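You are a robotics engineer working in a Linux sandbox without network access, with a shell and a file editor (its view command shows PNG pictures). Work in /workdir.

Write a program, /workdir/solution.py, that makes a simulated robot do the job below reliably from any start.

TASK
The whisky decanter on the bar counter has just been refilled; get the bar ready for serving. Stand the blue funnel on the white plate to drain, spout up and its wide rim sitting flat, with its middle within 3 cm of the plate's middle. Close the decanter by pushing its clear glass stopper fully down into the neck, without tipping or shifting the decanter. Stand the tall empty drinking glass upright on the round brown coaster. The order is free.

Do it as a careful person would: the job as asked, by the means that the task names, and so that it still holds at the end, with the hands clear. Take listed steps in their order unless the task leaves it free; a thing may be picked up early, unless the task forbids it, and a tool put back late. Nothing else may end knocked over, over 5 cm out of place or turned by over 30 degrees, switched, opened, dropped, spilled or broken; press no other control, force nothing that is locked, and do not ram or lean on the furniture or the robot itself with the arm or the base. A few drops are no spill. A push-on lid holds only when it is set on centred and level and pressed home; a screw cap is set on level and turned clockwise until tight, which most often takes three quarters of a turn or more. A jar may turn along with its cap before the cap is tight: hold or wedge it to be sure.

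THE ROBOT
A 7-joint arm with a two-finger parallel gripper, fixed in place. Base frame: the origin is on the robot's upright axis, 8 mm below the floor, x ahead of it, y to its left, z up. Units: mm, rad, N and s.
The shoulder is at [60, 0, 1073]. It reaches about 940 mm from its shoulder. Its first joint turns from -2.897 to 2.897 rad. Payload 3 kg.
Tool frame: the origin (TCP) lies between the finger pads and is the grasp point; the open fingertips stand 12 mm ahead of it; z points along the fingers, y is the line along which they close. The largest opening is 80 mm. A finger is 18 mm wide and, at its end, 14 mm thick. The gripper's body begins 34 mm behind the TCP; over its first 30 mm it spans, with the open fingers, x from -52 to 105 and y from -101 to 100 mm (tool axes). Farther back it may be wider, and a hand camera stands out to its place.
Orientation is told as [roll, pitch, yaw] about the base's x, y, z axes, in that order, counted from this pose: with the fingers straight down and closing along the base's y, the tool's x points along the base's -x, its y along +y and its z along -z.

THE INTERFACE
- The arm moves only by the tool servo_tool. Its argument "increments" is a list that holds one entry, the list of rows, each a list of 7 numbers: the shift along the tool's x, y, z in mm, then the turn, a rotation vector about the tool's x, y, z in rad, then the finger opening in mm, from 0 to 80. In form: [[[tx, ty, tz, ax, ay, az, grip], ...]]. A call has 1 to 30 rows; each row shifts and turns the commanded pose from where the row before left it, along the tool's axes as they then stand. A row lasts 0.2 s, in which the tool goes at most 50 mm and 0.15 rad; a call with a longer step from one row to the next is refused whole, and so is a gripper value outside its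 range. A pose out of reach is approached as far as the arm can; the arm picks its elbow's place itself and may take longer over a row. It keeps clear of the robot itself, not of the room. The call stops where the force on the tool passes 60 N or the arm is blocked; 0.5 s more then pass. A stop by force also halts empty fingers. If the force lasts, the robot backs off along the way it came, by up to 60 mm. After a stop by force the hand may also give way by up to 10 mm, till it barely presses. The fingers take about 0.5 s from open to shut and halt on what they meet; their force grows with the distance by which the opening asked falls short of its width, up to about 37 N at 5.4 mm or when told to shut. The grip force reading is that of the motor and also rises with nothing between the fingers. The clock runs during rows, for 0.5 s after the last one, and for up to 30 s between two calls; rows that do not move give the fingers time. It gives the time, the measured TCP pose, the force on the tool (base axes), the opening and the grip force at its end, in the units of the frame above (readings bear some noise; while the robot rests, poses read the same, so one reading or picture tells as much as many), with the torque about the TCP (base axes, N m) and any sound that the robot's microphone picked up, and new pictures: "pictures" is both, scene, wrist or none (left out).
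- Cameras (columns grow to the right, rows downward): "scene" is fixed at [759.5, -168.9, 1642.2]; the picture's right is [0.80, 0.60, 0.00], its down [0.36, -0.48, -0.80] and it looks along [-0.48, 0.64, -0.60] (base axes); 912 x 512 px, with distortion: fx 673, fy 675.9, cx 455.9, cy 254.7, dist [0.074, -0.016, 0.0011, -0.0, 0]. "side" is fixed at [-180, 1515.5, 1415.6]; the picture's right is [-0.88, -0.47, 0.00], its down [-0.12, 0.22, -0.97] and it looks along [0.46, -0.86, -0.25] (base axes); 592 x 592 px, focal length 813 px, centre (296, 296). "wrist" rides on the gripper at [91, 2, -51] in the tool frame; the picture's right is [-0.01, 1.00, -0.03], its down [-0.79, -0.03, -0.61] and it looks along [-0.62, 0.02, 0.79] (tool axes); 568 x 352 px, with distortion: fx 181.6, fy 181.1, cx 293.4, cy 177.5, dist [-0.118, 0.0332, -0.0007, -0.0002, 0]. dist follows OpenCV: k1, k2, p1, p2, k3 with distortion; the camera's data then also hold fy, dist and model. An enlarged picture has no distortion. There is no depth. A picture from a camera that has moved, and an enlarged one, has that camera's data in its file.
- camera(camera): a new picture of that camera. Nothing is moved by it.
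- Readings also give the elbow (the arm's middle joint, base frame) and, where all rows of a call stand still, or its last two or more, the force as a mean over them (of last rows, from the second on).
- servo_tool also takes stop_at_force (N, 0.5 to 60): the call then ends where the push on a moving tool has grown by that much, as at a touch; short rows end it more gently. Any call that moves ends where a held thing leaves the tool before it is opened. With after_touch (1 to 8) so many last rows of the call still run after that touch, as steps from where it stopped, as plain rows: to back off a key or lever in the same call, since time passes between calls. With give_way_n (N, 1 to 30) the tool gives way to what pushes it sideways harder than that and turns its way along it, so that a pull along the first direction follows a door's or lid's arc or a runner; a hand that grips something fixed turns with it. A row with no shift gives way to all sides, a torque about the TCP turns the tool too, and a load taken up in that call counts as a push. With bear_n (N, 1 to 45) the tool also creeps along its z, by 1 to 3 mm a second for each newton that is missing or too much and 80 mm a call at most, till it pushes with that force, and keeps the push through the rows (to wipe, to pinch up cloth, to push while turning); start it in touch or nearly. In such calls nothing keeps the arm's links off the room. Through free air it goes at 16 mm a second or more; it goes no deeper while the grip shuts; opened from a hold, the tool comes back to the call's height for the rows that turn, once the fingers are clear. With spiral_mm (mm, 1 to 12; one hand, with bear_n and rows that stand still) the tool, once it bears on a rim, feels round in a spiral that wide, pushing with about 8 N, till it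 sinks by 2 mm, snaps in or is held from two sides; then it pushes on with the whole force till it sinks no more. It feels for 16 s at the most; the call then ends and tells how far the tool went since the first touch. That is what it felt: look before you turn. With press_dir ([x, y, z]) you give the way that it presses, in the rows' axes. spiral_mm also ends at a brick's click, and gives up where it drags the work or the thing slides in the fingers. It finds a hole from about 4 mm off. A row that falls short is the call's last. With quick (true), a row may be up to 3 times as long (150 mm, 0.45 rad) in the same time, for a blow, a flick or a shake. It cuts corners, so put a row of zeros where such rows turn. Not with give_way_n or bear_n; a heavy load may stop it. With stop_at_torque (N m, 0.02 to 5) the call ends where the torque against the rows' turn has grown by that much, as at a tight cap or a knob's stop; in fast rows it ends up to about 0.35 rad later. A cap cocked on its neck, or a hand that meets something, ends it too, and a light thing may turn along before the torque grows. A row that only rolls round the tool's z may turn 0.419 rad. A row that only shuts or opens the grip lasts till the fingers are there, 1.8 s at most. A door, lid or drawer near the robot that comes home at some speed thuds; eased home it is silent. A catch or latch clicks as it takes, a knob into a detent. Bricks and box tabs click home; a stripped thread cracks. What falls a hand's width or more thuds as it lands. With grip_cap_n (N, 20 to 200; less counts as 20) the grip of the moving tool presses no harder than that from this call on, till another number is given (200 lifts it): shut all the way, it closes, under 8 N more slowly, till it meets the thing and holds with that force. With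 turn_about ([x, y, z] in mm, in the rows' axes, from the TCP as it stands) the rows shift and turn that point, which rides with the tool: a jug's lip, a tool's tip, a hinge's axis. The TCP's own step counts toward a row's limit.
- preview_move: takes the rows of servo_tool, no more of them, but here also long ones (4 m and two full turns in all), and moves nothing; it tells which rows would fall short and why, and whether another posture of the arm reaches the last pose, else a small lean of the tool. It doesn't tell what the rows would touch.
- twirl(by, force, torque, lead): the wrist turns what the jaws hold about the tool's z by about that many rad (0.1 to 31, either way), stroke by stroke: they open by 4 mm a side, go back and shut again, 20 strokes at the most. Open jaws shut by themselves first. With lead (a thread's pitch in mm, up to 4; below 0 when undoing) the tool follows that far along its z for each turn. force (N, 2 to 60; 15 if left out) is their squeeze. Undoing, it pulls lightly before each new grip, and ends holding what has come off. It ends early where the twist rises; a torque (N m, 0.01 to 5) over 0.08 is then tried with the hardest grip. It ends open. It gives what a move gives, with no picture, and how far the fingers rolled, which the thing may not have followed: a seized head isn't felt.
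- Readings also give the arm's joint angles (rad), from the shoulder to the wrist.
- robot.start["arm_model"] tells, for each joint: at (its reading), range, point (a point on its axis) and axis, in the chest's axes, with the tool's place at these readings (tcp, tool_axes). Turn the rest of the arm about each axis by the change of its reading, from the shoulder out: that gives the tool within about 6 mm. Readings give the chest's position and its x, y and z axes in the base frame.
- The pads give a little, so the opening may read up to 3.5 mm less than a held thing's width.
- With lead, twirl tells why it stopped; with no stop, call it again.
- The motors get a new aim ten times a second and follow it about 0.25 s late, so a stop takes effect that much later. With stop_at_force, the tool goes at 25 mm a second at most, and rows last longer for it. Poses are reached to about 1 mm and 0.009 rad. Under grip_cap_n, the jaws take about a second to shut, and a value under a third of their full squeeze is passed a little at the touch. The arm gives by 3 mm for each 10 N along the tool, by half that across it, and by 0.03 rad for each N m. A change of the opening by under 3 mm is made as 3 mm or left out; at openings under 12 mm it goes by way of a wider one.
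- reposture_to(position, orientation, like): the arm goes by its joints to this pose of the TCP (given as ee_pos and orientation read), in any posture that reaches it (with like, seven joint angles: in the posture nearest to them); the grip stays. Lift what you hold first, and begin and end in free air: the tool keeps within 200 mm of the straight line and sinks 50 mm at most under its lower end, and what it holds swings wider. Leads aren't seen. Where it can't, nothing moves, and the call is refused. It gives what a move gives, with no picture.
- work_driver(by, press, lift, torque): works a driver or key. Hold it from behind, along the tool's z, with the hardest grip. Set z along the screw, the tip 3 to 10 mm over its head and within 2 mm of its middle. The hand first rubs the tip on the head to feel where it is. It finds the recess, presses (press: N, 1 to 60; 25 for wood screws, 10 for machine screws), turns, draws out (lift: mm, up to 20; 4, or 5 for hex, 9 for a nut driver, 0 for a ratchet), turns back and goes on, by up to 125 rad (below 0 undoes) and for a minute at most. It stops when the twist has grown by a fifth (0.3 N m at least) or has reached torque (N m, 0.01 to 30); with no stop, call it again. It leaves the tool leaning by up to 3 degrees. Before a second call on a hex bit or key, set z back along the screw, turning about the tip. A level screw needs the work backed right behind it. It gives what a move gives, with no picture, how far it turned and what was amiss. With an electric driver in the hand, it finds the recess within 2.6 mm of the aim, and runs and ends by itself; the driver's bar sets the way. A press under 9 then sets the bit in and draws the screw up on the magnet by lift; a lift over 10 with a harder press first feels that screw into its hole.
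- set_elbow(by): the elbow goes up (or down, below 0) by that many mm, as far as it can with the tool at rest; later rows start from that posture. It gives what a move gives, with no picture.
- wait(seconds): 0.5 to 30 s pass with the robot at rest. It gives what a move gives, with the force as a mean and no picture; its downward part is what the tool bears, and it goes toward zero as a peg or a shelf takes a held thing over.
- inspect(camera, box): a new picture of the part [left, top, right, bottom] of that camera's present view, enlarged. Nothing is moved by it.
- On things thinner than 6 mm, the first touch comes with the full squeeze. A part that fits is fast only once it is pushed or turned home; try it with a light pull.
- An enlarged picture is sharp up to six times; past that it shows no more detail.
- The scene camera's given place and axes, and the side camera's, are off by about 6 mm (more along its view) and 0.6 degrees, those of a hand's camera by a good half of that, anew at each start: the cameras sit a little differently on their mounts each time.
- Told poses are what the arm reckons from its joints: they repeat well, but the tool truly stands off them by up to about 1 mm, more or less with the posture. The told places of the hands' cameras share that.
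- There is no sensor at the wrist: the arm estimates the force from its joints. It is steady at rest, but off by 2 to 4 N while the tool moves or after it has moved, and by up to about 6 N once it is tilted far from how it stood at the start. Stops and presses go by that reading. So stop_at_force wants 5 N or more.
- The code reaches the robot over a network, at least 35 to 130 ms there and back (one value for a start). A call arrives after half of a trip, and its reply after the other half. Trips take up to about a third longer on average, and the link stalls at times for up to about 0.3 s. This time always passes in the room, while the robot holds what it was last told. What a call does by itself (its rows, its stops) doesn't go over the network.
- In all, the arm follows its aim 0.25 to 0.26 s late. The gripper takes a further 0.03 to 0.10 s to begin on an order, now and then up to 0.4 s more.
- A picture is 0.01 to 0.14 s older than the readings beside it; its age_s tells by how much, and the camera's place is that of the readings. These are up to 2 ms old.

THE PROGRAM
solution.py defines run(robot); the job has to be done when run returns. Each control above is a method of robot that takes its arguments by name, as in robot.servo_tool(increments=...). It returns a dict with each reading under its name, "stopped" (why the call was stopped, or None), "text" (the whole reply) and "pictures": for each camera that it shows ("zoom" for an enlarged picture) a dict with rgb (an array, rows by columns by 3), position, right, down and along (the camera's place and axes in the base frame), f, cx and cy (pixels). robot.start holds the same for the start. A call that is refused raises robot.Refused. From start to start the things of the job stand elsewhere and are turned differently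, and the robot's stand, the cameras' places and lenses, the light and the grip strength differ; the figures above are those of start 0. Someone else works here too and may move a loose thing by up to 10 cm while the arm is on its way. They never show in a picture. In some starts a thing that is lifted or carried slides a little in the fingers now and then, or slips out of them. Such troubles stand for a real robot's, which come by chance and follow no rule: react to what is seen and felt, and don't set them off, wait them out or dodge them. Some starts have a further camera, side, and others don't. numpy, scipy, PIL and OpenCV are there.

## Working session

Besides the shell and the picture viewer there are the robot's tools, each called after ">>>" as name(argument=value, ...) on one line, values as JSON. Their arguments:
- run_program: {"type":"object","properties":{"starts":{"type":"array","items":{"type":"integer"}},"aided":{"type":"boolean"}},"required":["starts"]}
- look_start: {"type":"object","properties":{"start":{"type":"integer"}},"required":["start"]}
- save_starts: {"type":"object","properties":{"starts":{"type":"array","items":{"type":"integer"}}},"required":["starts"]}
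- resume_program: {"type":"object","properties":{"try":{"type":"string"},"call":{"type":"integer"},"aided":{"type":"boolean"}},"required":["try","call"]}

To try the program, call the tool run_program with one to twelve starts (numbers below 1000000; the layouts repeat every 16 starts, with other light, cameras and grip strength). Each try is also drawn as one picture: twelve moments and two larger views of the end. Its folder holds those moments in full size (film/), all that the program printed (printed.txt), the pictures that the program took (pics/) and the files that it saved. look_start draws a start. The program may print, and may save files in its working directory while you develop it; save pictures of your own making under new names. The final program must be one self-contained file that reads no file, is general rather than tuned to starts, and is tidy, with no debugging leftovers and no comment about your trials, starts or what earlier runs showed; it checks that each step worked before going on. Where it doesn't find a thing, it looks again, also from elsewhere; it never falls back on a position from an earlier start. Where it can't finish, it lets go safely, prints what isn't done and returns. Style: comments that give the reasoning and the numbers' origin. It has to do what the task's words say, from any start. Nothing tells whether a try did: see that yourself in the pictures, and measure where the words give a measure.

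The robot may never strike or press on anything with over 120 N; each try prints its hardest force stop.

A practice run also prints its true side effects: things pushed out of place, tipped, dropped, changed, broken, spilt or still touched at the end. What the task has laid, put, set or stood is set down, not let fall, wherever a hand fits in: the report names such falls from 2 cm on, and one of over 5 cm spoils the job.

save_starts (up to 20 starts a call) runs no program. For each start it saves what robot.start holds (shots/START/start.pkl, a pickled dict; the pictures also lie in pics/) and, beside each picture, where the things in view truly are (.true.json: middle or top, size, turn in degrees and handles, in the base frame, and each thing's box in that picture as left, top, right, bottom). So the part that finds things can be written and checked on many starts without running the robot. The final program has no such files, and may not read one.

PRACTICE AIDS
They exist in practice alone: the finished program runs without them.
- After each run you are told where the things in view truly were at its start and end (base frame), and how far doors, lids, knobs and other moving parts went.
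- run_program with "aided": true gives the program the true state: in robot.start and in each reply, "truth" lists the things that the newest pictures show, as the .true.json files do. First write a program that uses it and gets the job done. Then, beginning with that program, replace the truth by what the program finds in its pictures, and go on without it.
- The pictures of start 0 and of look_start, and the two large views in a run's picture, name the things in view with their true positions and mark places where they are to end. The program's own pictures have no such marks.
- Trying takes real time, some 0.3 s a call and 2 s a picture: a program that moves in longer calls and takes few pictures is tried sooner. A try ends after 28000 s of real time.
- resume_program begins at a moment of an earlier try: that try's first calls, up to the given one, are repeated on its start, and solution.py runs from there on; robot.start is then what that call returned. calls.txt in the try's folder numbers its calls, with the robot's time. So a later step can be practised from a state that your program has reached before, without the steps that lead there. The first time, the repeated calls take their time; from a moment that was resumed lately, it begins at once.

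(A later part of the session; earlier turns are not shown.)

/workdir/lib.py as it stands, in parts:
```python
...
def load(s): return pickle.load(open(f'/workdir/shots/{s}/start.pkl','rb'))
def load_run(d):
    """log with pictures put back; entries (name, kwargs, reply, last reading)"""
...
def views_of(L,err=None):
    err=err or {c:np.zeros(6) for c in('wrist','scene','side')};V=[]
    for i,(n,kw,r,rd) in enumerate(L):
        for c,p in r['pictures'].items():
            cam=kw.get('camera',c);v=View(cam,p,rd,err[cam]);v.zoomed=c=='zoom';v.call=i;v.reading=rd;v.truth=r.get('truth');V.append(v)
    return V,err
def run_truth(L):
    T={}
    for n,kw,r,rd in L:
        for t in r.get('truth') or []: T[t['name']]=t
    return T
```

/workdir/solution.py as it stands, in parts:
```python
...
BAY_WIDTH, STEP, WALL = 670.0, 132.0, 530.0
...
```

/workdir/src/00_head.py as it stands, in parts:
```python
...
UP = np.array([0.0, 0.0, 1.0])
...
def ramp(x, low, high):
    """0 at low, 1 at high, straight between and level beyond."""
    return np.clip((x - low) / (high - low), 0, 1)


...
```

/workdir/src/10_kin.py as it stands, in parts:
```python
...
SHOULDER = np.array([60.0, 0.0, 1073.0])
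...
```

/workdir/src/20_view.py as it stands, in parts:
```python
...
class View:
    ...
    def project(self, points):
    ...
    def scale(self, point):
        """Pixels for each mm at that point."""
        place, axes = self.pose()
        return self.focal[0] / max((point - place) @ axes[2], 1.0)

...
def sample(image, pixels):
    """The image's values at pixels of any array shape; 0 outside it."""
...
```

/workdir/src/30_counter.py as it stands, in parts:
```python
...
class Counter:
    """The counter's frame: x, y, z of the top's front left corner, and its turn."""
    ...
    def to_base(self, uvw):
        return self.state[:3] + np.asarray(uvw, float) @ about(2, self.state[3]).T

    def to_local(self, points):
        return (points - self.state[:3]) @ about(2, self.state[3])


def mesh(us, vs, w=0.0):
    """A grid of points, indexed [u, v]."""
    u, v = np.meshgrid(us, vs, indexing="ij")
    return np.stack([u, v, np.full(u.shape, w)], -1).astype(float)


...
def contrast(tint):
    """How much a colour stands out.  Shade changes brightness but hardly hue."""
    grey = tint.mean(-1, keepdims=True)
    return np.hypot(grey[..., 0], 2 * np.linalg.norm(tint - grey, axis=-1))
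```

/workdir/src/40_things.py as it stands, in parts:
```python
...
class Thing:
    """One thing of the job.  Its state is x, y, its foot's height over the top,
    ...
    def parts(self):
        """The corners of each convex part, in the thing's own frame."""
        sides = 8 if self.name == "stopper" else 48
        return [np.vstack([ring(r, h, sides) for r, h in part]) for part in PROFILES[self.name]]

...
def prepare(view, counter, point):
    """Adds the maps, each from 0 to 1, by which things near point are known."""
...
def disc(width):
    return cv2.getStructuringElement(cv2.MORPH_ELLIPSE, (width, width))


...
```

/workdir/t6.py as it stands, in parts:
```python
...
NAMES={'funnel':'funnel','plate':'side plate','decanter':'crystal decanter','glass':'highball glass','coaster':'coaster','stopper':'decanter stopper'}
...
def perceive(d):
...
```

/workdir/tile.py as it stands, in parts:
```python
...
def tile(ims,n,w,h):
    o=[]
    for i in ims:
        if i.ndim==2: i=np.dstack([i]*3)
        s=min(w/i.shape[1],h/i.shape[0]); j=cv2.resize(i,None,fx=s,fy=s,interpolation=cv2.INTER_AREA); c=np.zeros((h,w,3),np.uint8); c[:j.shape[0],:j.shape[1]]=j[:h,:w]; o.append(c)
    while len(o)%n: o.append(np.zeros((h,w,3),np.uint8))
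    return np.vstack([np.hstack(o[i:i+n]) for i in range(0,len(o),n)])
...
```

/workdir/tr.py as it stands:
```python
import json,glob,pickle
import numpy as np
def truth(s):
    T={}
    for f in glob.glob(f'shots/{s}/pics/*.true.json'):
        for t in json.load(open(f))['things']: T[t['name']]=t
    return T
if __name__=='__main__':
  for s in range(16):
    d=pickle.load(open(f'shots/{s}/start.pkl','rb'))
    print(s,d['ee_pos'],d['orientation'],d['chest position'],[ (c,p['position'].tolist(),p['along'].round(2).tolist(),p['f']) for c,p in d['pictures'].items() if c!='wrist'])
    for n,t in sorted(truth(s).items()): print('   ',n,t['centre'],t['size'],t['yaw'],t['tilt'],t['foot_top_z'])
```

```bash
cd /workdir && cat exp1.py dev_log.py lib.py t6.py tile.py base0.py
```

```text
class A0:
    def __init__(s,robot): s.robot=robot; s.reading=robot.start
    tcp=property(lambda s:np.array(s.reading['ee_pos'])); axes=property(lambda s:axes_of(s.reading['orientation']))
    def go(s,p,R):
        q=posture(p,R)
        try: s.reading=s.robot.reposture_to(position=p.tolist(),orientation=Rotation.from_matrix(R@FINGERS_DOWN).as_euler('xyz').tolist(),like=q.tolist())
        except s.robot.Refused: print(q); return
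        if abs(s.reading['joint angles']-q).max()>0.15: print('posture',q,s.reading['joint angles'])
def run(robot):
    A=A0(robot); E=Eyes(robot,A)
    views=[v for c,v in E.first.items() if c!='side']
    C,sc=find_counter(views)
    nrm=C.state[3]+np.pi/2
    mid=nrm+np.clip(bearing(C.to_base([335,200,0]))-nrm,-0.3,0.3)
    b0=bearing(A.tcp); sg=np.sign(b0-mid)
    for i,b in enumerate((b0,mid+0.4*sg,mid-0.4*sg)):
        A.go(SHOULDER+300*level(b)+190*UP,hand_axes(b,0,0))
        if i: views.append(E.look('wrist'))
    C,sc2=find_counter(views)
    bay=C.to_base([(u,v,w) for u in(-20,780) for v,w in((-20,0),(530,0),(450,200))])
    def out(p,r): 
        b=bearing(p); return p+max(0,r-np.linalg.norm((p-SHOULDER)[:2]))*level(b),b
    for i,u in enumerate((0,220,450,680)[::(1 if sg<0 else -1)]):
        p,b=out(C.to_base([u,-30,345]),300); d=C.to_base([350,290,0])-p
        A.go(p,hand_axes(b+np.clip(np.arctan2(d[1],d[0])-b,-1.7,1.7),0.15,0)); E.look('wrist',bay)
        if i==1: E.look('scene',bay); E.look('side',bay)
    A.go(SHOULDER+310*level(b)+190*UP,hand_axes(b,0.2,-np.pi))
    for u in (550,150)[::(1 if sg<0 else -1)]:
        p,b=out(C.to_base([u,60,335]),320)
        t=max(t for t in np.arange(0,0.9,0.05) if posture(p,hand_axes(b,t,0))[1]>-1)
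        A.go(p,hand_axes(b,t,-np.pi)); E.look('wrist',bay)


import pickle as _pickle, time as _time
class _Logged:
    def __init__(s,robot):
        s._r=robot; s.Refused=robot.Refused; s.start=robot.start; s.log=[]; s._add('start',{},robot.start)
    def _add(s,name,kw,r):
        r=dict(r); r['pictures']={c:{k:v for k,v in p.items() if k!='rgb'} for c,p in (r.get('pictures') or {}).items()}
        s.log.append((name,kw,r))
    def __getattr__(s,name):
        f=getattr(s._r,name)
        def call(**kw):
            try: r=f(**kw)
            except s.Refused as e: print('  [refused]',name,e); raise
            s._add(name,kw,r)
            if r.get('stopped') or r.get('heard'): print('  [%d %s t=%s]'%(len(s.log)-1,name,r.get('t')),str(r.get('stopped'))[:70],'| heard:',r.get('heard'),r.get('ee_pos'),r.get('force'),r.get('finger_gap'))
            return r
        return call
_run=run
def run(robot):
    L=_Logged(robot); t=_time.process_time()
    np.set_printoptions(precision=2,suppress=True,linewidth=200)
    try: _run(L)
    finally: _pickle.dump(L.log,open('log.pkl','wb')); print('cpu',round(_time.process_time()-t))
import glob,pickle,time,sys
for f in sorted(glob.glob('/workdir/src/[0-9]*.py')): exec(compile(open(f).read(),f,'exec'))
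from tile import tile
from tr import truth
np.set_printoptions(precision=2,suppress=True,linewidth=200)
def load(s): return pickle.load(open(f'/workdir/shots/{s}/start.pkl','rb'))
def load_run(d):
    """log with pictures put back; entries (name, kwargs, reply, last reading)"""
    L=pickle.load(open(d+'/log.pkl','rb')); files={}
    for f in sorted(glob.glob(d+'/pics/*.png')): files.setdefault(f.split('_')[-1][:-4],[]).append(f)
    out=[];rd=None
    for n,kw,r in L:
        if 'joint angles' in r: rd=r
        for c,p in r['pictures'].items(): p['rgb']=cv2.imread(files[c].pop(0))[...,::-1].copy()
        out.append((n,kw,r,rd))
    return out
def views_of(L,err=None):
    err=err or {c:np.zeros(6) for c in('wrist','scene','side')};V=[]
    for i,(n,kw,r,rd) in enumerate(L):
        for c,p in r['pictures'].items():
            cam=kw.get('camera',c);v=View(cam,p,rd,err[cam]);v.zoomed=c=='zoom';v.call=i;v.reading=rd;v.truth=r.get('truth');V.append(v)
    return V,err
def run_truth(L):
    T={}
    for n,kw,r,rd in L:
        for t in r.get('truth') or []: T[t['name']]=t
    return T
from lib import *
NAMES={'funnel':'funnel','plate':'side plate','decanter':'crystal decanter','glass':'highball glass','coaster':'coaster','stopper':'decanter stopper'}
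def overlay(v,models):
    im=v.rgb[...,::-1].copy()
    for m in models:
        p,n,f,c=trace(m,v,2)
        for a,w in zip(v.project(m.to_base(p)),c): cv2.circle(im,a.round().clip(-99,9999).astype(int),0,(0,255,0) if w>0 else (0,0,255),1)
    return im
def perceive(d):
    L=load_run(d);V,err=views_of(L);T=run_truth(L);t0=time.time()
    C,_=find_counter([v for v in V if not v.zoomed and v.camera!='side'])
    Z=[v for v in V if v.zoomed]
    W=[v for v in Z if v.camera=='wrist']
    adjust([C],W,[(C.state,(20,20,15,0.05))],(30,15,6))
    mid=C.to_base([350,250,50])
    for v in Z: prepare(v,C,mid)
    th={};sc={}
    for n in('funnel','coaster'): th[n],sc[n]=search(n,W,C)
    M=[C,*th.values()]
    U=[(C.state,(10,10,10,0.03))]+[(t.state,(10,10,0,0,0.03)) for t in th.values()]
    adjust(M,W,U+[(err['wrist'],CAMERA_DOUBT['wrist'])],(10,5,3,2))
    for v in Z:
        if v.camera!='wrist': adjust(M,[v],[(v.error,CAMERA_DOUBT[v.camera])],(35,20,10,5,3))
    for v in Z: prepare(v,C,mid)
    for n in('plate','glass','decanter','stopper'): th[n],sc[n]=search(n,Z,C)
    sh={n:adjust([t],W,[(t.state,(4,4,0,0.3,0.02))],(5,3,2))[0] for n,t in th.items()}
    return L,Z,err,T,C,th,sc,sh,time.time()-t0
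if __name__=='__main__':
  for d in sys.argv[1:]:
    L,Z,err,T,C,th,sc,sh,dt=perceive(d)
    s=f"{d[-7:]} dz {C.height-T['funnel']['foot_top_z'][0]:.1f} "
    for n,t in th.items():
        tt=T.get(NAMES[n]);c=np.array(tt['centre'][:2]) if tt else np.zeros(2)
        if n=='funnel': c=c-10*level(np.radians(tt['yaw']))[:2]
        e=t.foot[:2]-c
        s+=f"| {n[:2]} {e[0]:.1f},{e[1]:.1f} {sc[n]:.2f} {sh[n]:.2f} s{t.state[4]:.3f} "
    print(s,round(dt),err['wrist'][:3].round(1))
import cv2,numpy as np,pickle,sys,glob
def tile(ims,n,w,h):
    o=[]
    for i in ims:
        if i.ndim==2: i=np.dstack([i]*3)
        s=min(w/i.shape[1],h/i.shape[0]); j=cv2.resize(i,None,fx=s,fy=s,interpolation=cv2.INTER_AREA); c=np.zeros((h,w,3),np.uint8); c[:j.shape[0],:j.shape[1]]=j[:h,:w]; o.append(c)
    while len(o)%n: o.append(np.zeros((h,w,3),np.uint8))
    return np.vstack([np.hstack(o[i:i+n]) for i in range(0,len(o),n)])
if __name__=='__main__':
    fs=sorted(glob.glob(sys.argv[1])); print([f.split('/')[-1] for f in fs])
    cv2.imwrite('v/a.png',tile([cv2.imread(f) for f in fs],*map(int,sys.argv[2:5])))
import numpy as np, cv2, pickle
from scipy.spatial.transform import Rotation as Rot
np.set_printoptions(precision=2,suppress=True,linewidth=200)
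SH=np.array([60.,0,1073]); UP=np.array([0,0,1.])
R0=np.diag([-1.,1,-1])
def axes_of(o): return Rot.from_euler('xyz',o).as_matrix()@R0
def tool_axes(c):
    a=np.arctan2(c[1],c[0]-60)
    return Rot.from_euler('yz',[-c[3],a]).as_matrix()@R0@Rot.from_euler('z',c[4]).as_matrix()
def cyl(c): return np.array([np.hypot(c[0]-60,c[1]),np.arctan2(c[1],c[0]-60),*c[2:]])
def uncyl(k): return np.array([60+k[0]*np.cos(k[1]),k[0]*np.sin(k[1]),*k[2:]])
class Arm:
    def __init__(s,robot):
        s.robot=robot; s.r=robot.start; s.grip=80; s.log=[]
    def pose(s): return np.array(s.r['ee_pos']),axes_of(s.r['orientation'])
    def conf(s):
        p,R=s.pose(); a=np.arctan2(p[1],p[0]-60)
        t=np.arctan2(R[0,2]*np.cos(a)+R[1,2]*np.sin(a),-R[2,2])
        D=tool_axes([*p,t,0]).T@R; ro=np.arctan2(D[1,0],D[0,0]); q=s.r['joint angles']
        ro+=2*np.pi*round((q[6]+q[4]*np.cos(q[5])-ro)/(2*np.pi))
        return np.array([*p,t,ro])
    def go(s,c,step=30,turn=0.12,line=False,quiet=False,**kw):
        c=np.array(c,float); c0=s.conf(); p,R=s.pose()
        k0,k1=cyl(c0),cyl(c)
        n=int(np.ceil(max(np.linalg.norm(c[:3]-c0[:3])/step,(abs(k1[1]-k0[1])+np.linalg.norm(c[3:]-c0[3:]))/turn,1)))
        rows=[]
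        for i in range(1,n+1):
            ci=c0+(c-c0)*i/n if line else uncyl(k0+(k1-k0)*i/n); Ri=tool_axes(ci)
            rows.append([*(R.T@(ci[:3]-p)),*Rot.from_matrix(R.T@Ri).as_rotvec(),s.grip]); p,R=ci[:3],Ri
        for i in range(0,n,30):
            s.r=s.robot.servo_tool(increments=[[list(map(float,r)) for r in rows[i:i+30]]],**kw)
            if s.r['stopped']: print('STOP',s.r['text']); break
        if not quiet: print('go',c,'err',s.conf()-c,'q',s.r['joint angles'],'F',s.r['force'],'t',s.r['t'],'gap',s.r['finger_gap'])
    def jaws(s,g,n=1,**kw):
        s.grip=g; s.r=s.robot.servo_tool(increments=[[[0,0,0,0,0,0,g]]*n],**kw); print('jaws',g,s.r['text'].replace('\n',' | '))
    def snap(s,cam='wrist',box=None,tag=''):
        r=s.robot.camera(camera=cam) if box is None else s.robot.inspect(camera=cam,box=[float(b) for b in box])
        p=list(r['pictures'].values())[0]
        s.log.append(dict(tag=tag,cam=cam,pic=p,box=box,read={k:v for k,v in s.r.items() if k!='pictures'},truth=r.get('truth')))
        return r,p
    def save(s): pickle.dump(s.log,open('log.pkl','wb'))
class View:
    def __init__(s,p):
        s.rgb=p['rgb']; s.pos=np.array(p['position'],float)
        R=np.array([p['right'],p['down'],p['along']],float)
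        u,_,vt=np.linalg.svd(R); s.R=u@vt
        s.fx=p['f']; s.fy=p.get('fy',p['f']); s.cx=p['cx']; s.cy=p['cy']
        s.dist=np.array(p.get('dist',np.zeros(5)),float)
        s.h,s.w=s.rgb.shape[:2]
    def project(s,P):
        q=(np.asarray(P,float)-s.pos)@s.R.T
        z=np.maximum(q[...,2],1e-3); x=q[...,0]/z; y=q[...,1]/z
        k1,k2,p1,p2,k3=s.dist; r=x*x+y*y; r=np.minimum(r,8); g=1+r*(k1+r*(k2+r*k3))
        xd=x*g+2*p1*x*y+p2*(r+2*x*x); yd=y*g+p1*(r+2*y*y)+2*p2*x*y
        return np.stack([s.fx*xd+s.cx,s.fy*yd+s.cy],-1)
    def rays(s,px):
        px=np.asarray(px,float); K=np.array([[s.fx,0,s.cx],[0,s.fy,s.cy],[0,0,1]])
        n=cv2.undistortPointsIter(px.reshape(-1,1,2),K,s.dist,None,None,(3,40,1e-8)).reshape(-1,2)
        d=np.c_[n,np.ones(len(n))]@s.R
        return (d/np.linalg.norm(d,axis=1,keepdims=True)).reshape(px.shape[:-1]+(3,))
    def on_plane(s,px,z):
        d=s.rays(px); return s.pos+d*((z-s.pos[2])/d[...,2])[...,None]
def tri(vs,pxs):
    A=np.zeros((3,3));b=np.zeros(3)
    for v,p in zip(vs,pxs):
        d=v.rays(p);M=np.eye(3)-np.outer(d,d);A+=M;b+=M@v.pos
    P=np.linalg.solve(A,b)
    return P,[np.linalg.norm(v.project(P)-p).round(1) for v,p in zip(vs,pxs)]
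UPPER=np.hypot(316,82.5); FORE=np.hypot(384,82.5); A_UP=np.arctan2(82.5,316); A_FORE=np.arctan2(82.5,384)
def joints(c):
    r,a,z,t,ro=cyl(c)
    wr=r-207.2*np.sin(t)-88*np.cos(t); wz=z-1073+207.2*np.cos(t)-88*np.sin(t)
    d=np.hypot(wr,wz); e=np.arctan2(wr,wz)
    q2=e-np.arccos((d*d+UPPER**2-FORE**2)/(2*d*UPPER))-A_UP
    fa=e+np.arccos((d*d+FORE**2-UPPER**2)/(2*d*FORE))+A_FORE
    return np.array([a,q2,0,fa-q2,0,np.pi-t-fa,ro])
def rep(A,c):
    c=np.array(c,float); q=joints(c); t0=A.r['t']
    try:
        A.r=A.robot.reposture_to(position=c[:3].tolist(),orientation=Rot.from_matrix(tool_axes(c)@R0).as_euler('xyz').tolist(),like=q.tolist())
        print('rep',c,'err',A.conf()-c,'dq',A.r['joint angles']-q,'dt',round(A.r['t']-t0,1),A.r['stopped'],[k for k in A.r if k not in A.robot.start])
    except A.robot.Refused as e: print('refused',e); A.go(c)
```

```bash
cd /workdir && ls runs/007_start49 runs/007_start49/pics && python3 tile.py 'runs/007_start49/pics/*zoom.png' 3 568 352 && nproc && free -g && python3 -c "
from lib import *
L=load_run('runs/007_start49');T=run_truth(L)
for k,t in T.items(): print(k,{a:b for a,b in t.items() if a not in('name','box')})
print(L[3][2]['text'])
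"
```

```text
runs/007_start49:
calls.txt
film
film.png
log.pkl
pics
printed.txt
solution.py

runs/007_start49/pics:
000_scene.json
000_scene.png
000_side.json
000_side.png
000_wrist.json
000_wrist.png
004_wrist.json
004_wrist.png
006_wrist.json
006_wrist.png
009_zoom.json
009_zoom.png
011_zoom.json
011_zoom.png
012_zoom.json
012_zoom.png
013_zoom.json
013_zoom.png
016_zoom.json
016_zoom.png
018_zoom.json
018_zoom.png
022_zoom.json
022_zoom.png
025_zoom.json
025_zoom.png
['009_zoom.png', '011_zoom.png', '012_zoom.png', '013_zoom.png', '016_zoom.png', '018_zoom.png', '022_zoom.png', '025_zoom.png']
2
               total        used        free      shared  buff/cache   available
Mem:               3           0           3           0           0           3
Swap:              0           0           0
funnel {'centre': [386.0, 506.0, 968.0], 'size': [135.0, 115.0, 125.0], 'yaw': 76.0, 'tilt': 0, 'foot_top_z': [905.0, 1030.0]}
side plate {'centre': [130.0, 543.0, 915.0], 'size': [200.0, 197.0, 20.0], 'yaw': -27.0, 'tilt': 0, 'foot_top_z': [905.0, 925.0]}
crystal decanter {'centre': [541.0, 448.0, 1009.0], 'size': [92.0, 92.0, 207.0], 'yaw': 42.0, 'tilt': 0, 'foot_top_z': [905.0, 1112.0]}
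highball glass {'centre': [272.0, 745.0, 978.0], 'size': [66.0, 63.0, 145.0], 'yaw': 170.0, 'tilt': 0, 'foot_top_z': [905.0, 1050.0]}
coaster {'centre': [114.0, 755.0, 909.0], 'size': [96.0, 96.0, 7.0], 'yaw': -28.0, 'tilt': 0, 'foot_top_z': [905.0, 912.0]}
decanter stopper {'centre': [480.0, 646.0, 943.0], 'size': [48.0, 48.0, 76.0], 'yaw': -3.0, 'tilt': 0, 'foot_top_z': [905.0, 981.0]}
bitters bottle {'centre': [338.0, 641.0, 970.0], 'size': [45.0, 43.0, 128.0], 'yaw': -10.0, 'tilt': 0, 'foot_top_z': [905.0, 1034.0]}
taken
```

View /workdir/v/a.png

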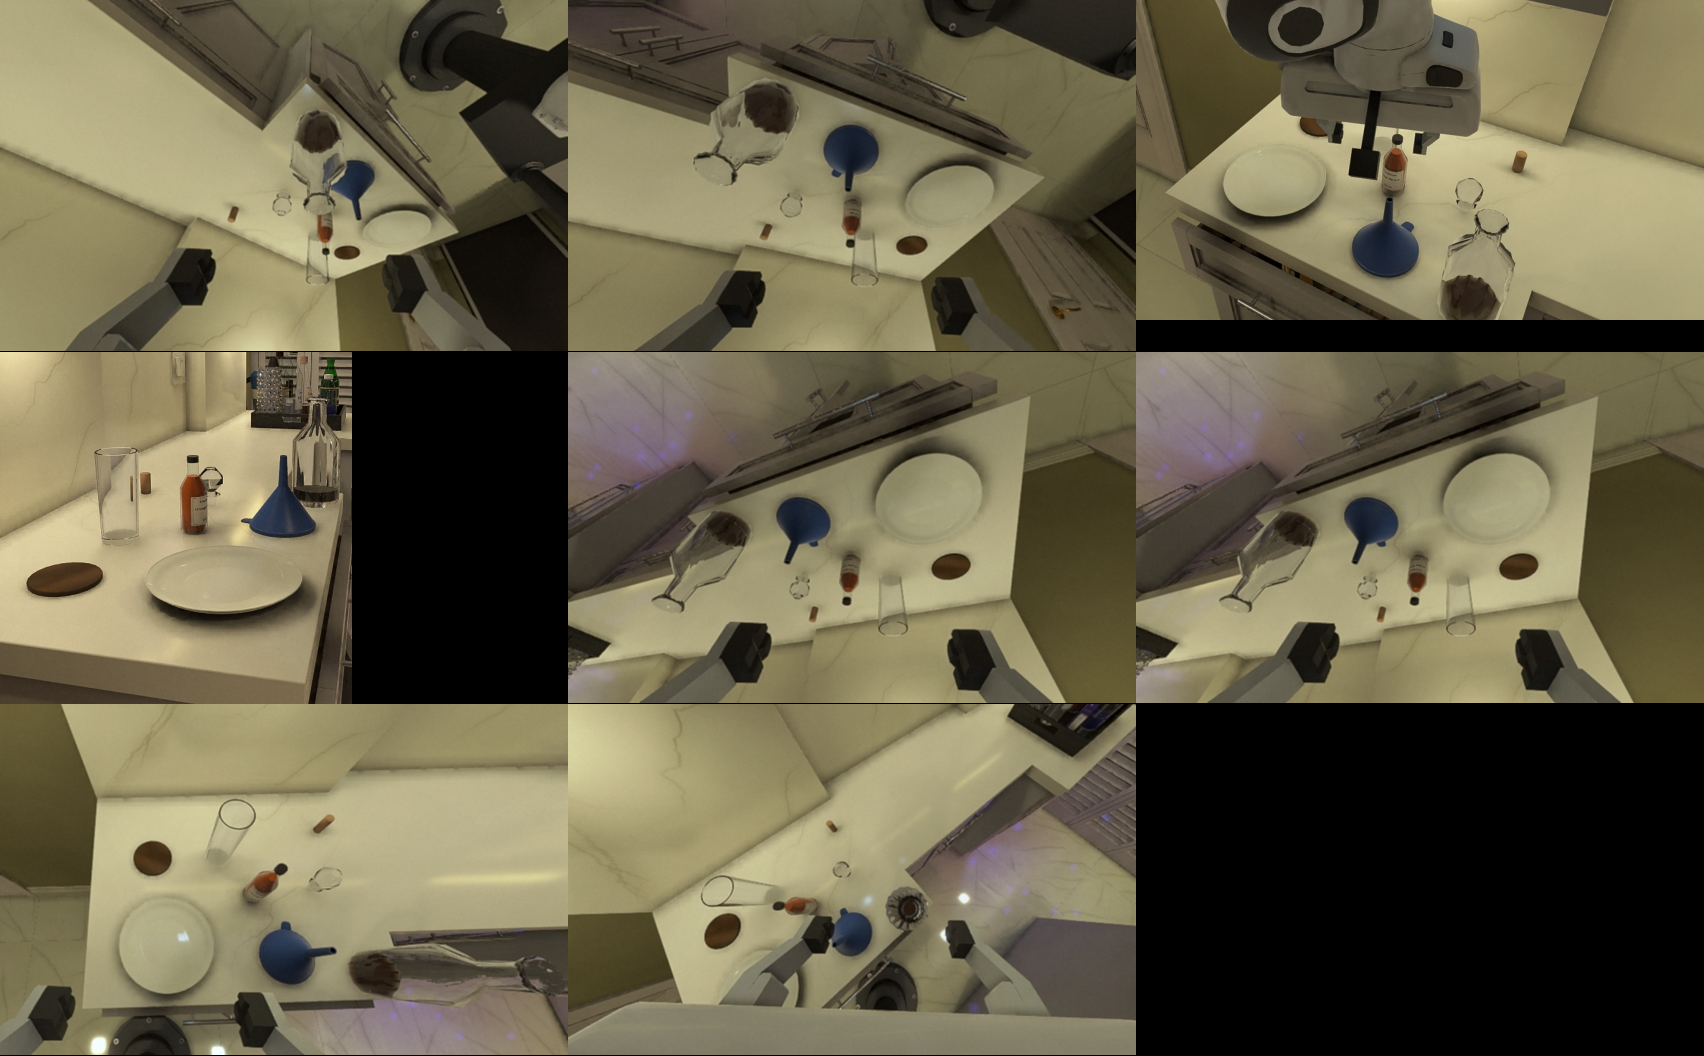

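```bash
cd /workdir && cat > t7.py <<'E'
from t6 import *
import os
os.makedirs('cache',exist_ok=True)
ims=[]
for s in range(48,60):
    d=f'runs/007_start{s}'
    L,Z,err,T,C,th,sc,sh,dt=perceive(d)
    pickle.dump((err,C.state,{n:t.state for n,t in th.items()}),open(f'cache/{s}.pkl','wb'))
    print(s,'sh',C.to_local(SHOULDER).round(),[(k,C.to_local(np.array(t['centre']))[:2].round().tolist(),[int(x) for x in t['size']]) for k,t in T.items() if k not in NAMES.values() and 'centre' in t])
    ims.append(Z[-2].rgb[...,::-1])
cv2.imwrite('v/a.png',tile(ims,3,568,352))
E
python3 t7.py
```

```text
48 sh [ 494. -353.  152.] [('whisky tumbler', [318.0, 357.0], [80, 76, 88]), ('caramel syrup bottle', [93.0, 365.0], [59, 56, 201]), ('wine cork', [529.0, 389.0], [22, 22, 44])]
49 sh [ 131. -409.  168.] [('bitters bottle', [377.0, 245.0], [45, 43, 128])]
50 sh [ 519. -406.  163.] [('rooibos box', [634.0, 245.0], [75, 65, 120]), ('wine cork', [527.0, 353.0], [22, 22, 44])]
51 sh [ 483. -387.  160.] [('wine cork', [528.0, 365.0], [22, 22, 44])]
52 sh [ 491. -387.  163.] [('drink can', [701.0, 272.0], [66, 66, 122])]
53 sh [ 305. -350.  156.] [('whisky tumbler', [319.0, 344.0], [80, 76, 88])]
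54 sh [ 532. -372.  152.] [('whisky tumbler', [319.0, 345.0], [80, 76, 88]), ('raspberry syrup bottle', [265.0, 319.0], [60, 57, 219]), ('wine cork', [531.0, 366.0], [22, 22, 44])]
55 sh [ 491. -385.  168.] [('whisky tumbler', [435.0, 345.0], [80, 76, 88]), ('olives jar', [610.0, 301.0], [70, 67, 106])]
56 sh [ 542. -357.  156.] [('whisky tumbler', [318.0, 358.0], [80, 76, 88]), ('wine cork', [529.0, 380.0], [22, 22, 44]), ('nutmeg jar', [98.0, 344.0], [44, 42, 95])]
57 sh [ 130. -339.  164.] [('whisky tumbler', [435.0, 346.0], [80, 76, 88])]
58 sh [ 159. -360.  165.] [('whisky tumbler', [205.0, 346.0], [80, 76, 88]), ('wine bottle', [757.0, 249.0], [75, 75, 300]), ('ginger beer bottle', [55.0, 349.0], [49, 47, 172])]
59 sh [ 365. -311.  157.] [('succulent', [631.0, 298.0], [84, 84, 105]), ('wine cork', [529.0, 357.0], [22, 22, 44]), ('marmalade jar', [452.0, 385.0], [66, 62, 112])]
```

View /workdir/v/a.png

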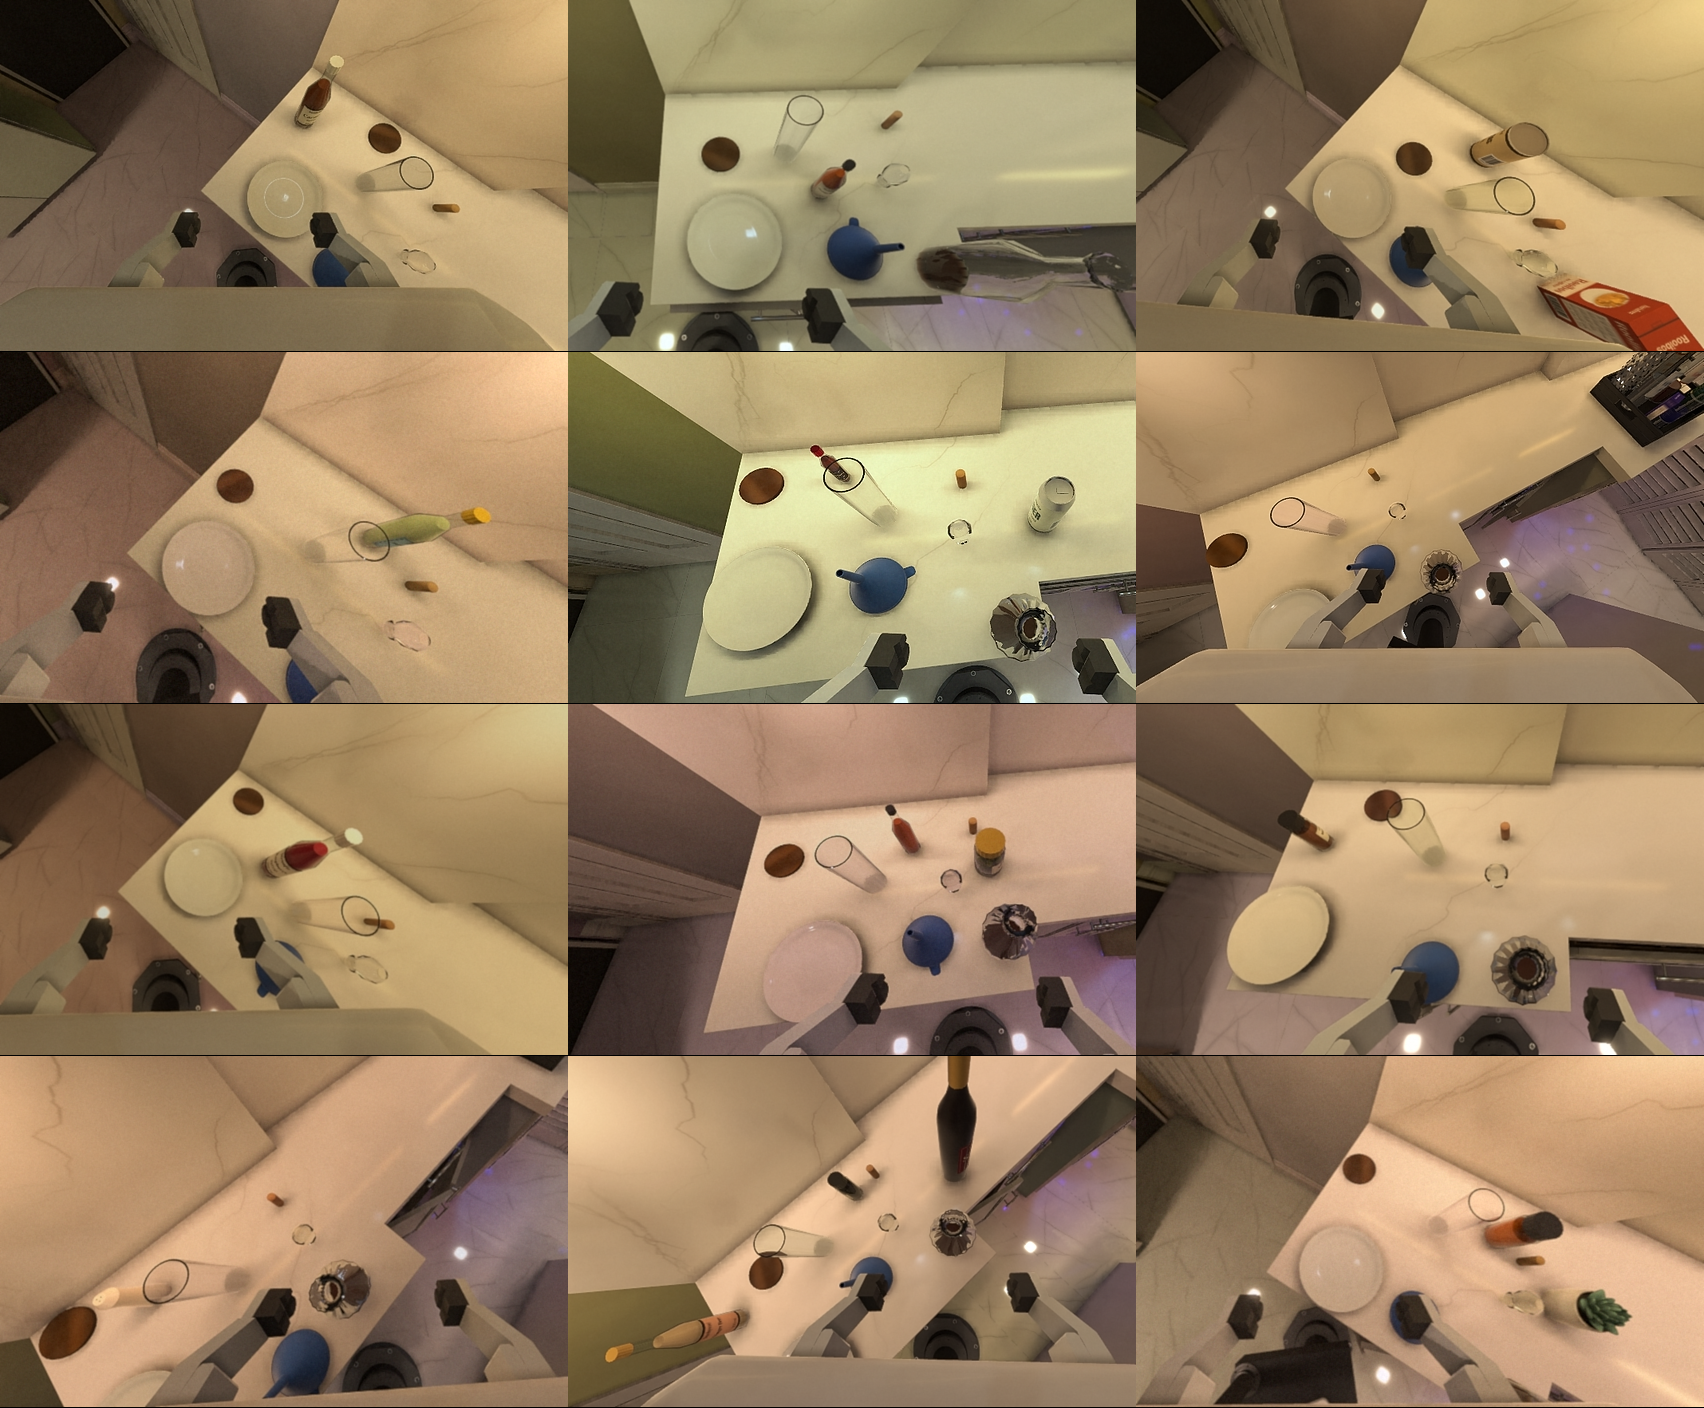

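```bash
cd /workdir && cat >> lib.py <<'E'
NAMES={'funnel':'funnel','plate':'side plate','decanter':'crystal decanter','glass':'highball glass','coaster':'coaster','stopper':'decanter stopper'}
def cached(s,run='007'):
    err,cs,ts=pickle.load(open(f'/workdir/cache/{s}.pkl','rb'))
    L=load_run(f'/workdir/runs/{run}_start{s}');V,err=views_of(L,err);T=run_truth(L);C=Counter(cs);th={}
    for n,st in ts.items(): th[n]=Thing(n,C,st); th[n].state[:]=st
    Z=[v for v in V if v.zoomed]
    for v in Z: prepare(v,C,C.to_base([350,250,50]))
    return Z,C,th,T
E
cat > t8.py <<'E'
from lib import *
ims=[]
for s in (57,):
    Z,C,th,T=cached(s); print(T.get('whisky tumbler'))
    for v in Z:
        ims.append(v.rgb[...,::-1]); ims.append((128+v.tint[...,::-1]*400).clip(0,255).astype(np.uint8)*(v.backed*v.open>0.5)[...,None])
cv2.imwrite('v/a.png',tile(ims,4,480,300))
E
python3 t8.py
```

```text
{'name': 'whisky tumbler', 'centre': [788.0, 181.0, 1446.0], 'size': [80.0, 76.0, 88.0], 'yaw': -49.0, 'tilt': 0, 'foot_top_z': [1402.0, 1490.0]}
```

View /workdir/v/a.png

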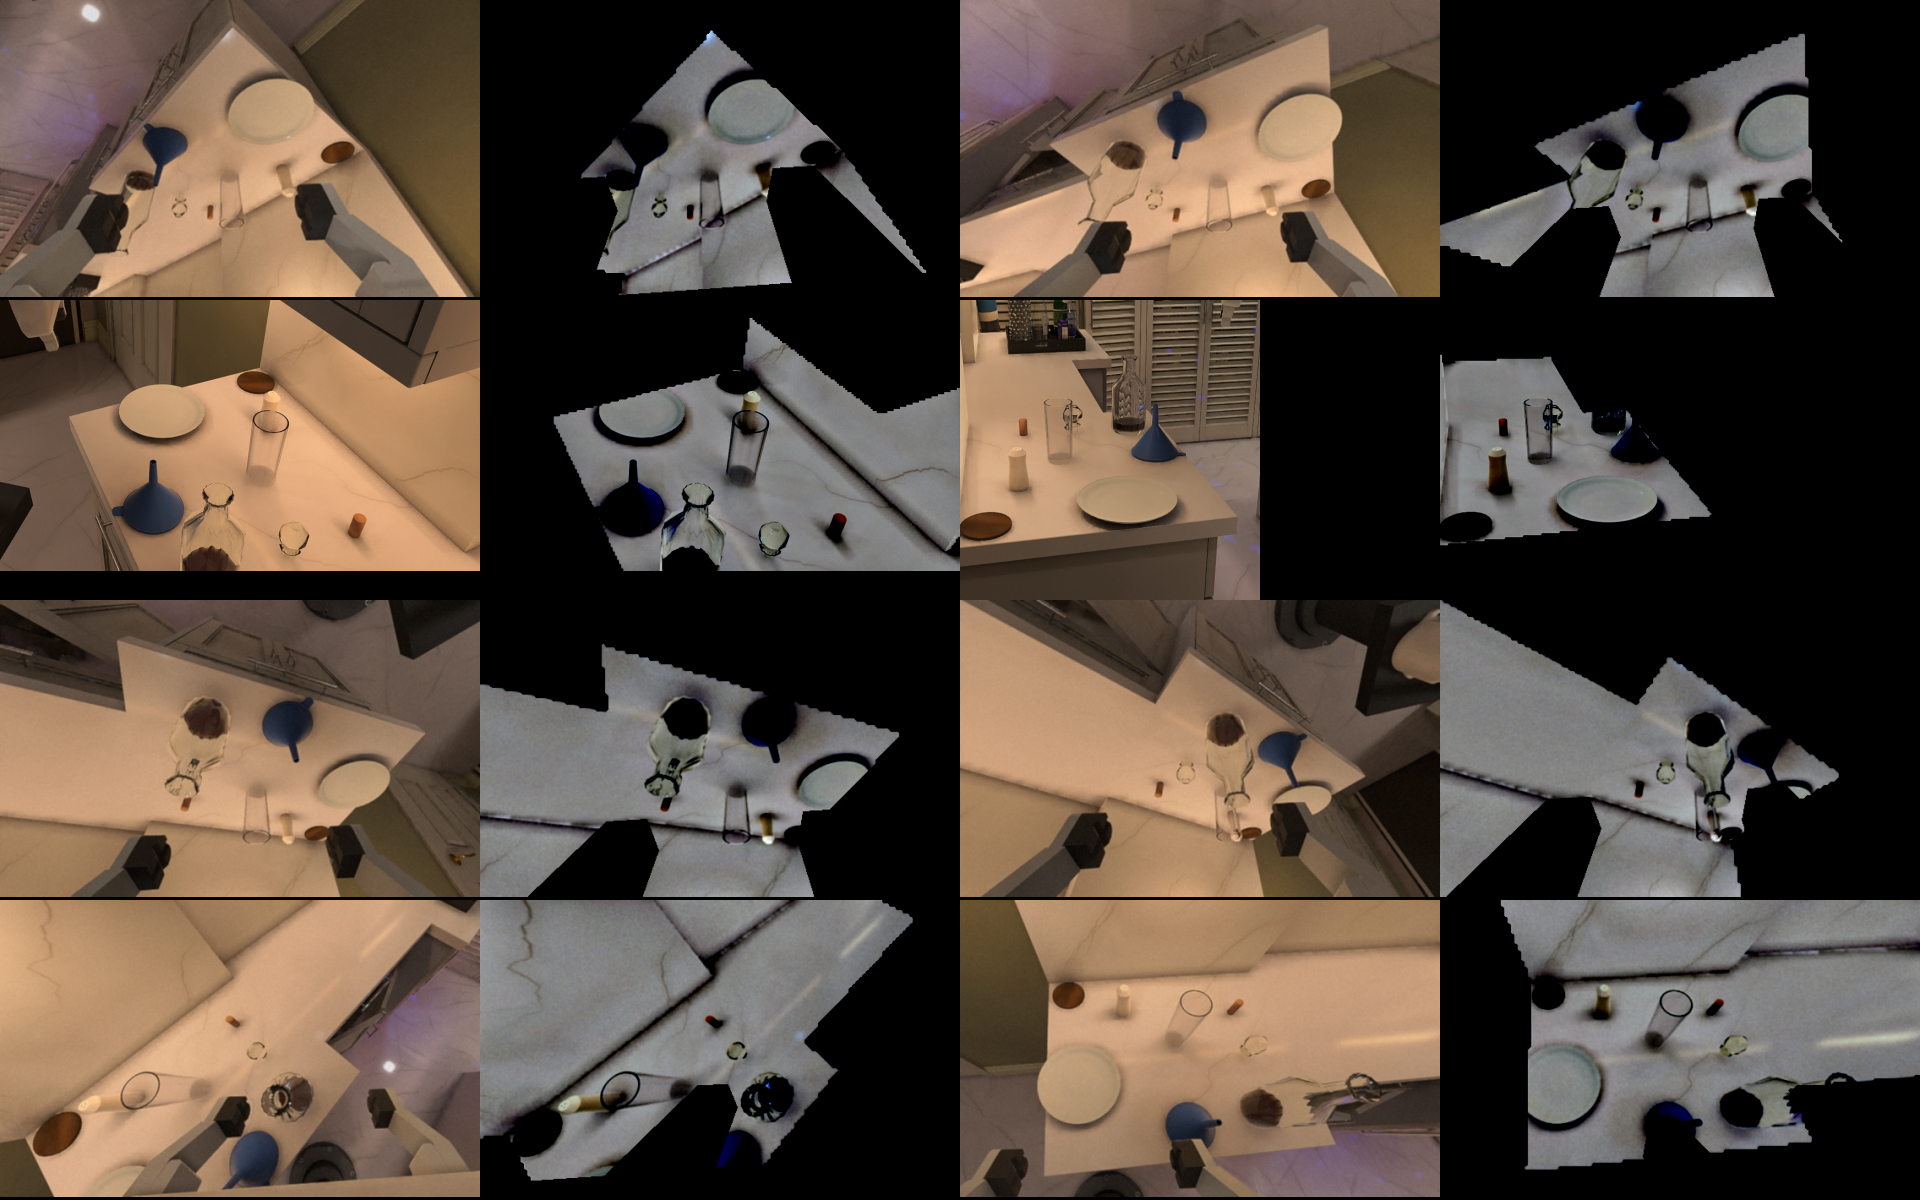

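```bash
cd /workdir && cat > src/45_clutter.py <<'E'
# ---------------------------------------------------------------- all else on the top

CELL = 8.0
MAP_US, MAP_VS = np.arange(-120, 1000, CELL), np.arange(-120, FAR_WALL, CELL)
MAP_WS = np.arange(0, CABINET_UNDERSIDE, CELL)


def clutter_heights(views, counter, things):
    """How high unknown things stand over each cell of the top.  A spot is taken
    if hardly any view shows bare furniture through it; a view has no say where
    it shows one of the known things."""
    cells = mesh(MAP_US, MAP_VS)
    u, v = cells[..., 0], cells[..., 1]
    on_top = ((u > 0) & (v > np.where(u < BAY_WIDTH, 0, STEP))
              & (v < np.where(u < CABINET_WIDTH, WALL, FAR_WALL) - 15))
    spots = counter.to_base(cells[on_top][:, None] + np.outer(MAP_WS[1:42], UP))
    taken, bare = 0.0, 0.0
    for view in views:
        say = view.open * view.backed
        for thing in things:
            for corners in thing.parts():
                hull = cv2.convexHull(view.project(thing.to_base(corners)).astype(np.int32))
                cv2.fillConvexPoly(say, hull, 0)
        # Closing gaps of a bottle neck's width fills in clear and pale parts.
        width = int(26 * view.scale(counter.to_base([350, 300, 100]))) | 1
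        busy = ramp(contrast(cv2.GaussianBlur(view.tint, (0, 0), 0.8)), 0.06, 0.13)
        busy = cv2.morphologyEx(busy * (say > 0.5), cv2.MORPH_CLOSE, disc(min(width, 61)))
        votes = sample(np.dstack([busy * say, (1 - busy) * say]).astype(np.float32), view.project(spots))
        taken, bare = taken + votes[..., 0], bare + votes[..., 1]
    # Things stand on the top: each column ends where the evidence from below peaks.
    evidence = np.clip((taken - 3 * bare - 1) / (taken + bare + 1), -1, 1)
    heights = np.zeros(on_top.shape)
    heights[on_top] = MAP_WS[np.pad(evidence, ((0, 0), (1, 0))).cumsum(1).argmax(1)]
    return ndimage.grey_opening(heights, 2)


E
cat > t9.py <<'E'
from lib import *
ims=[]
def draw(H,C,th,T,k=4):
    im=cv2.applyColorMap((H.T[::-1]/300*255).clip(0,255).astype(np.uint8),cv2.COLORMAP_TURBO); im[H.T[::-1]==0]=255
    im=cv2.resize(im,None,fx=k,fy=k,interpolation=cv2.INTER_NEAREST)
    px=lambda p:(int(((p[0]-MAP_US[0])/CELL+.5)*k),int(((MAP_VS[-1]-p[1])/CELL+.5)*k))
    for n,t in th.items(): cv2.circle(im,px(C.to_local(t.foot)),int(max(r for p in PROFILES[n] for r,h in p)/CELL*k),(0,160,0),1)
    for n,t in T.items():
        if n not in NAMES.values() and 'centre' in t and t['centre'][2]<1300:
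            p=px(C.to_local(np.array(t['centre'])));cv2.circle(im,p,int(t['size'][0]/2/CELL*k),(0,0,0),1);cv2.putText(im,str(int(t['size'][2])),(p[0]+15,p[1]+25),0,0.4,(0,0,0))
    lab,n=ndimage.label(H>20)
    for i in range(1,n+1):
        j=np.unravel_index((H*(lab==i)).argmax(),H.shape);p=px((MAP_US[j[0]],MAP_VS[j[1]]));cv2.putText(im,str(int(H[j])),(p[0]+15,p[1]-10),0,0.4,(0,0,255))
    cv2.rectangle(im,px((0,0)),px((670,530)),(128,128,128))
    return im
if __name__=='__main__':
  for s in range(48,60):
    Z,C,th,T=cached(s);t0=time.time()
    H=clutter_heights([v for v in Z if v.camera!='side' or len(sys.argv)>1],C,list(th.values()));print(round(time.time()-t0,1),end=' ')
    ims.append(draw(H,C,th,T))
  cv2.imwrite('v/a.png',tile(ims,3,560,360))
E
python3 t9.py
```

```text
0.3 0.2 0.2 0.2 0.2 0.2 0.2 0.2 0.2 0.2 0.2 0.2 
```

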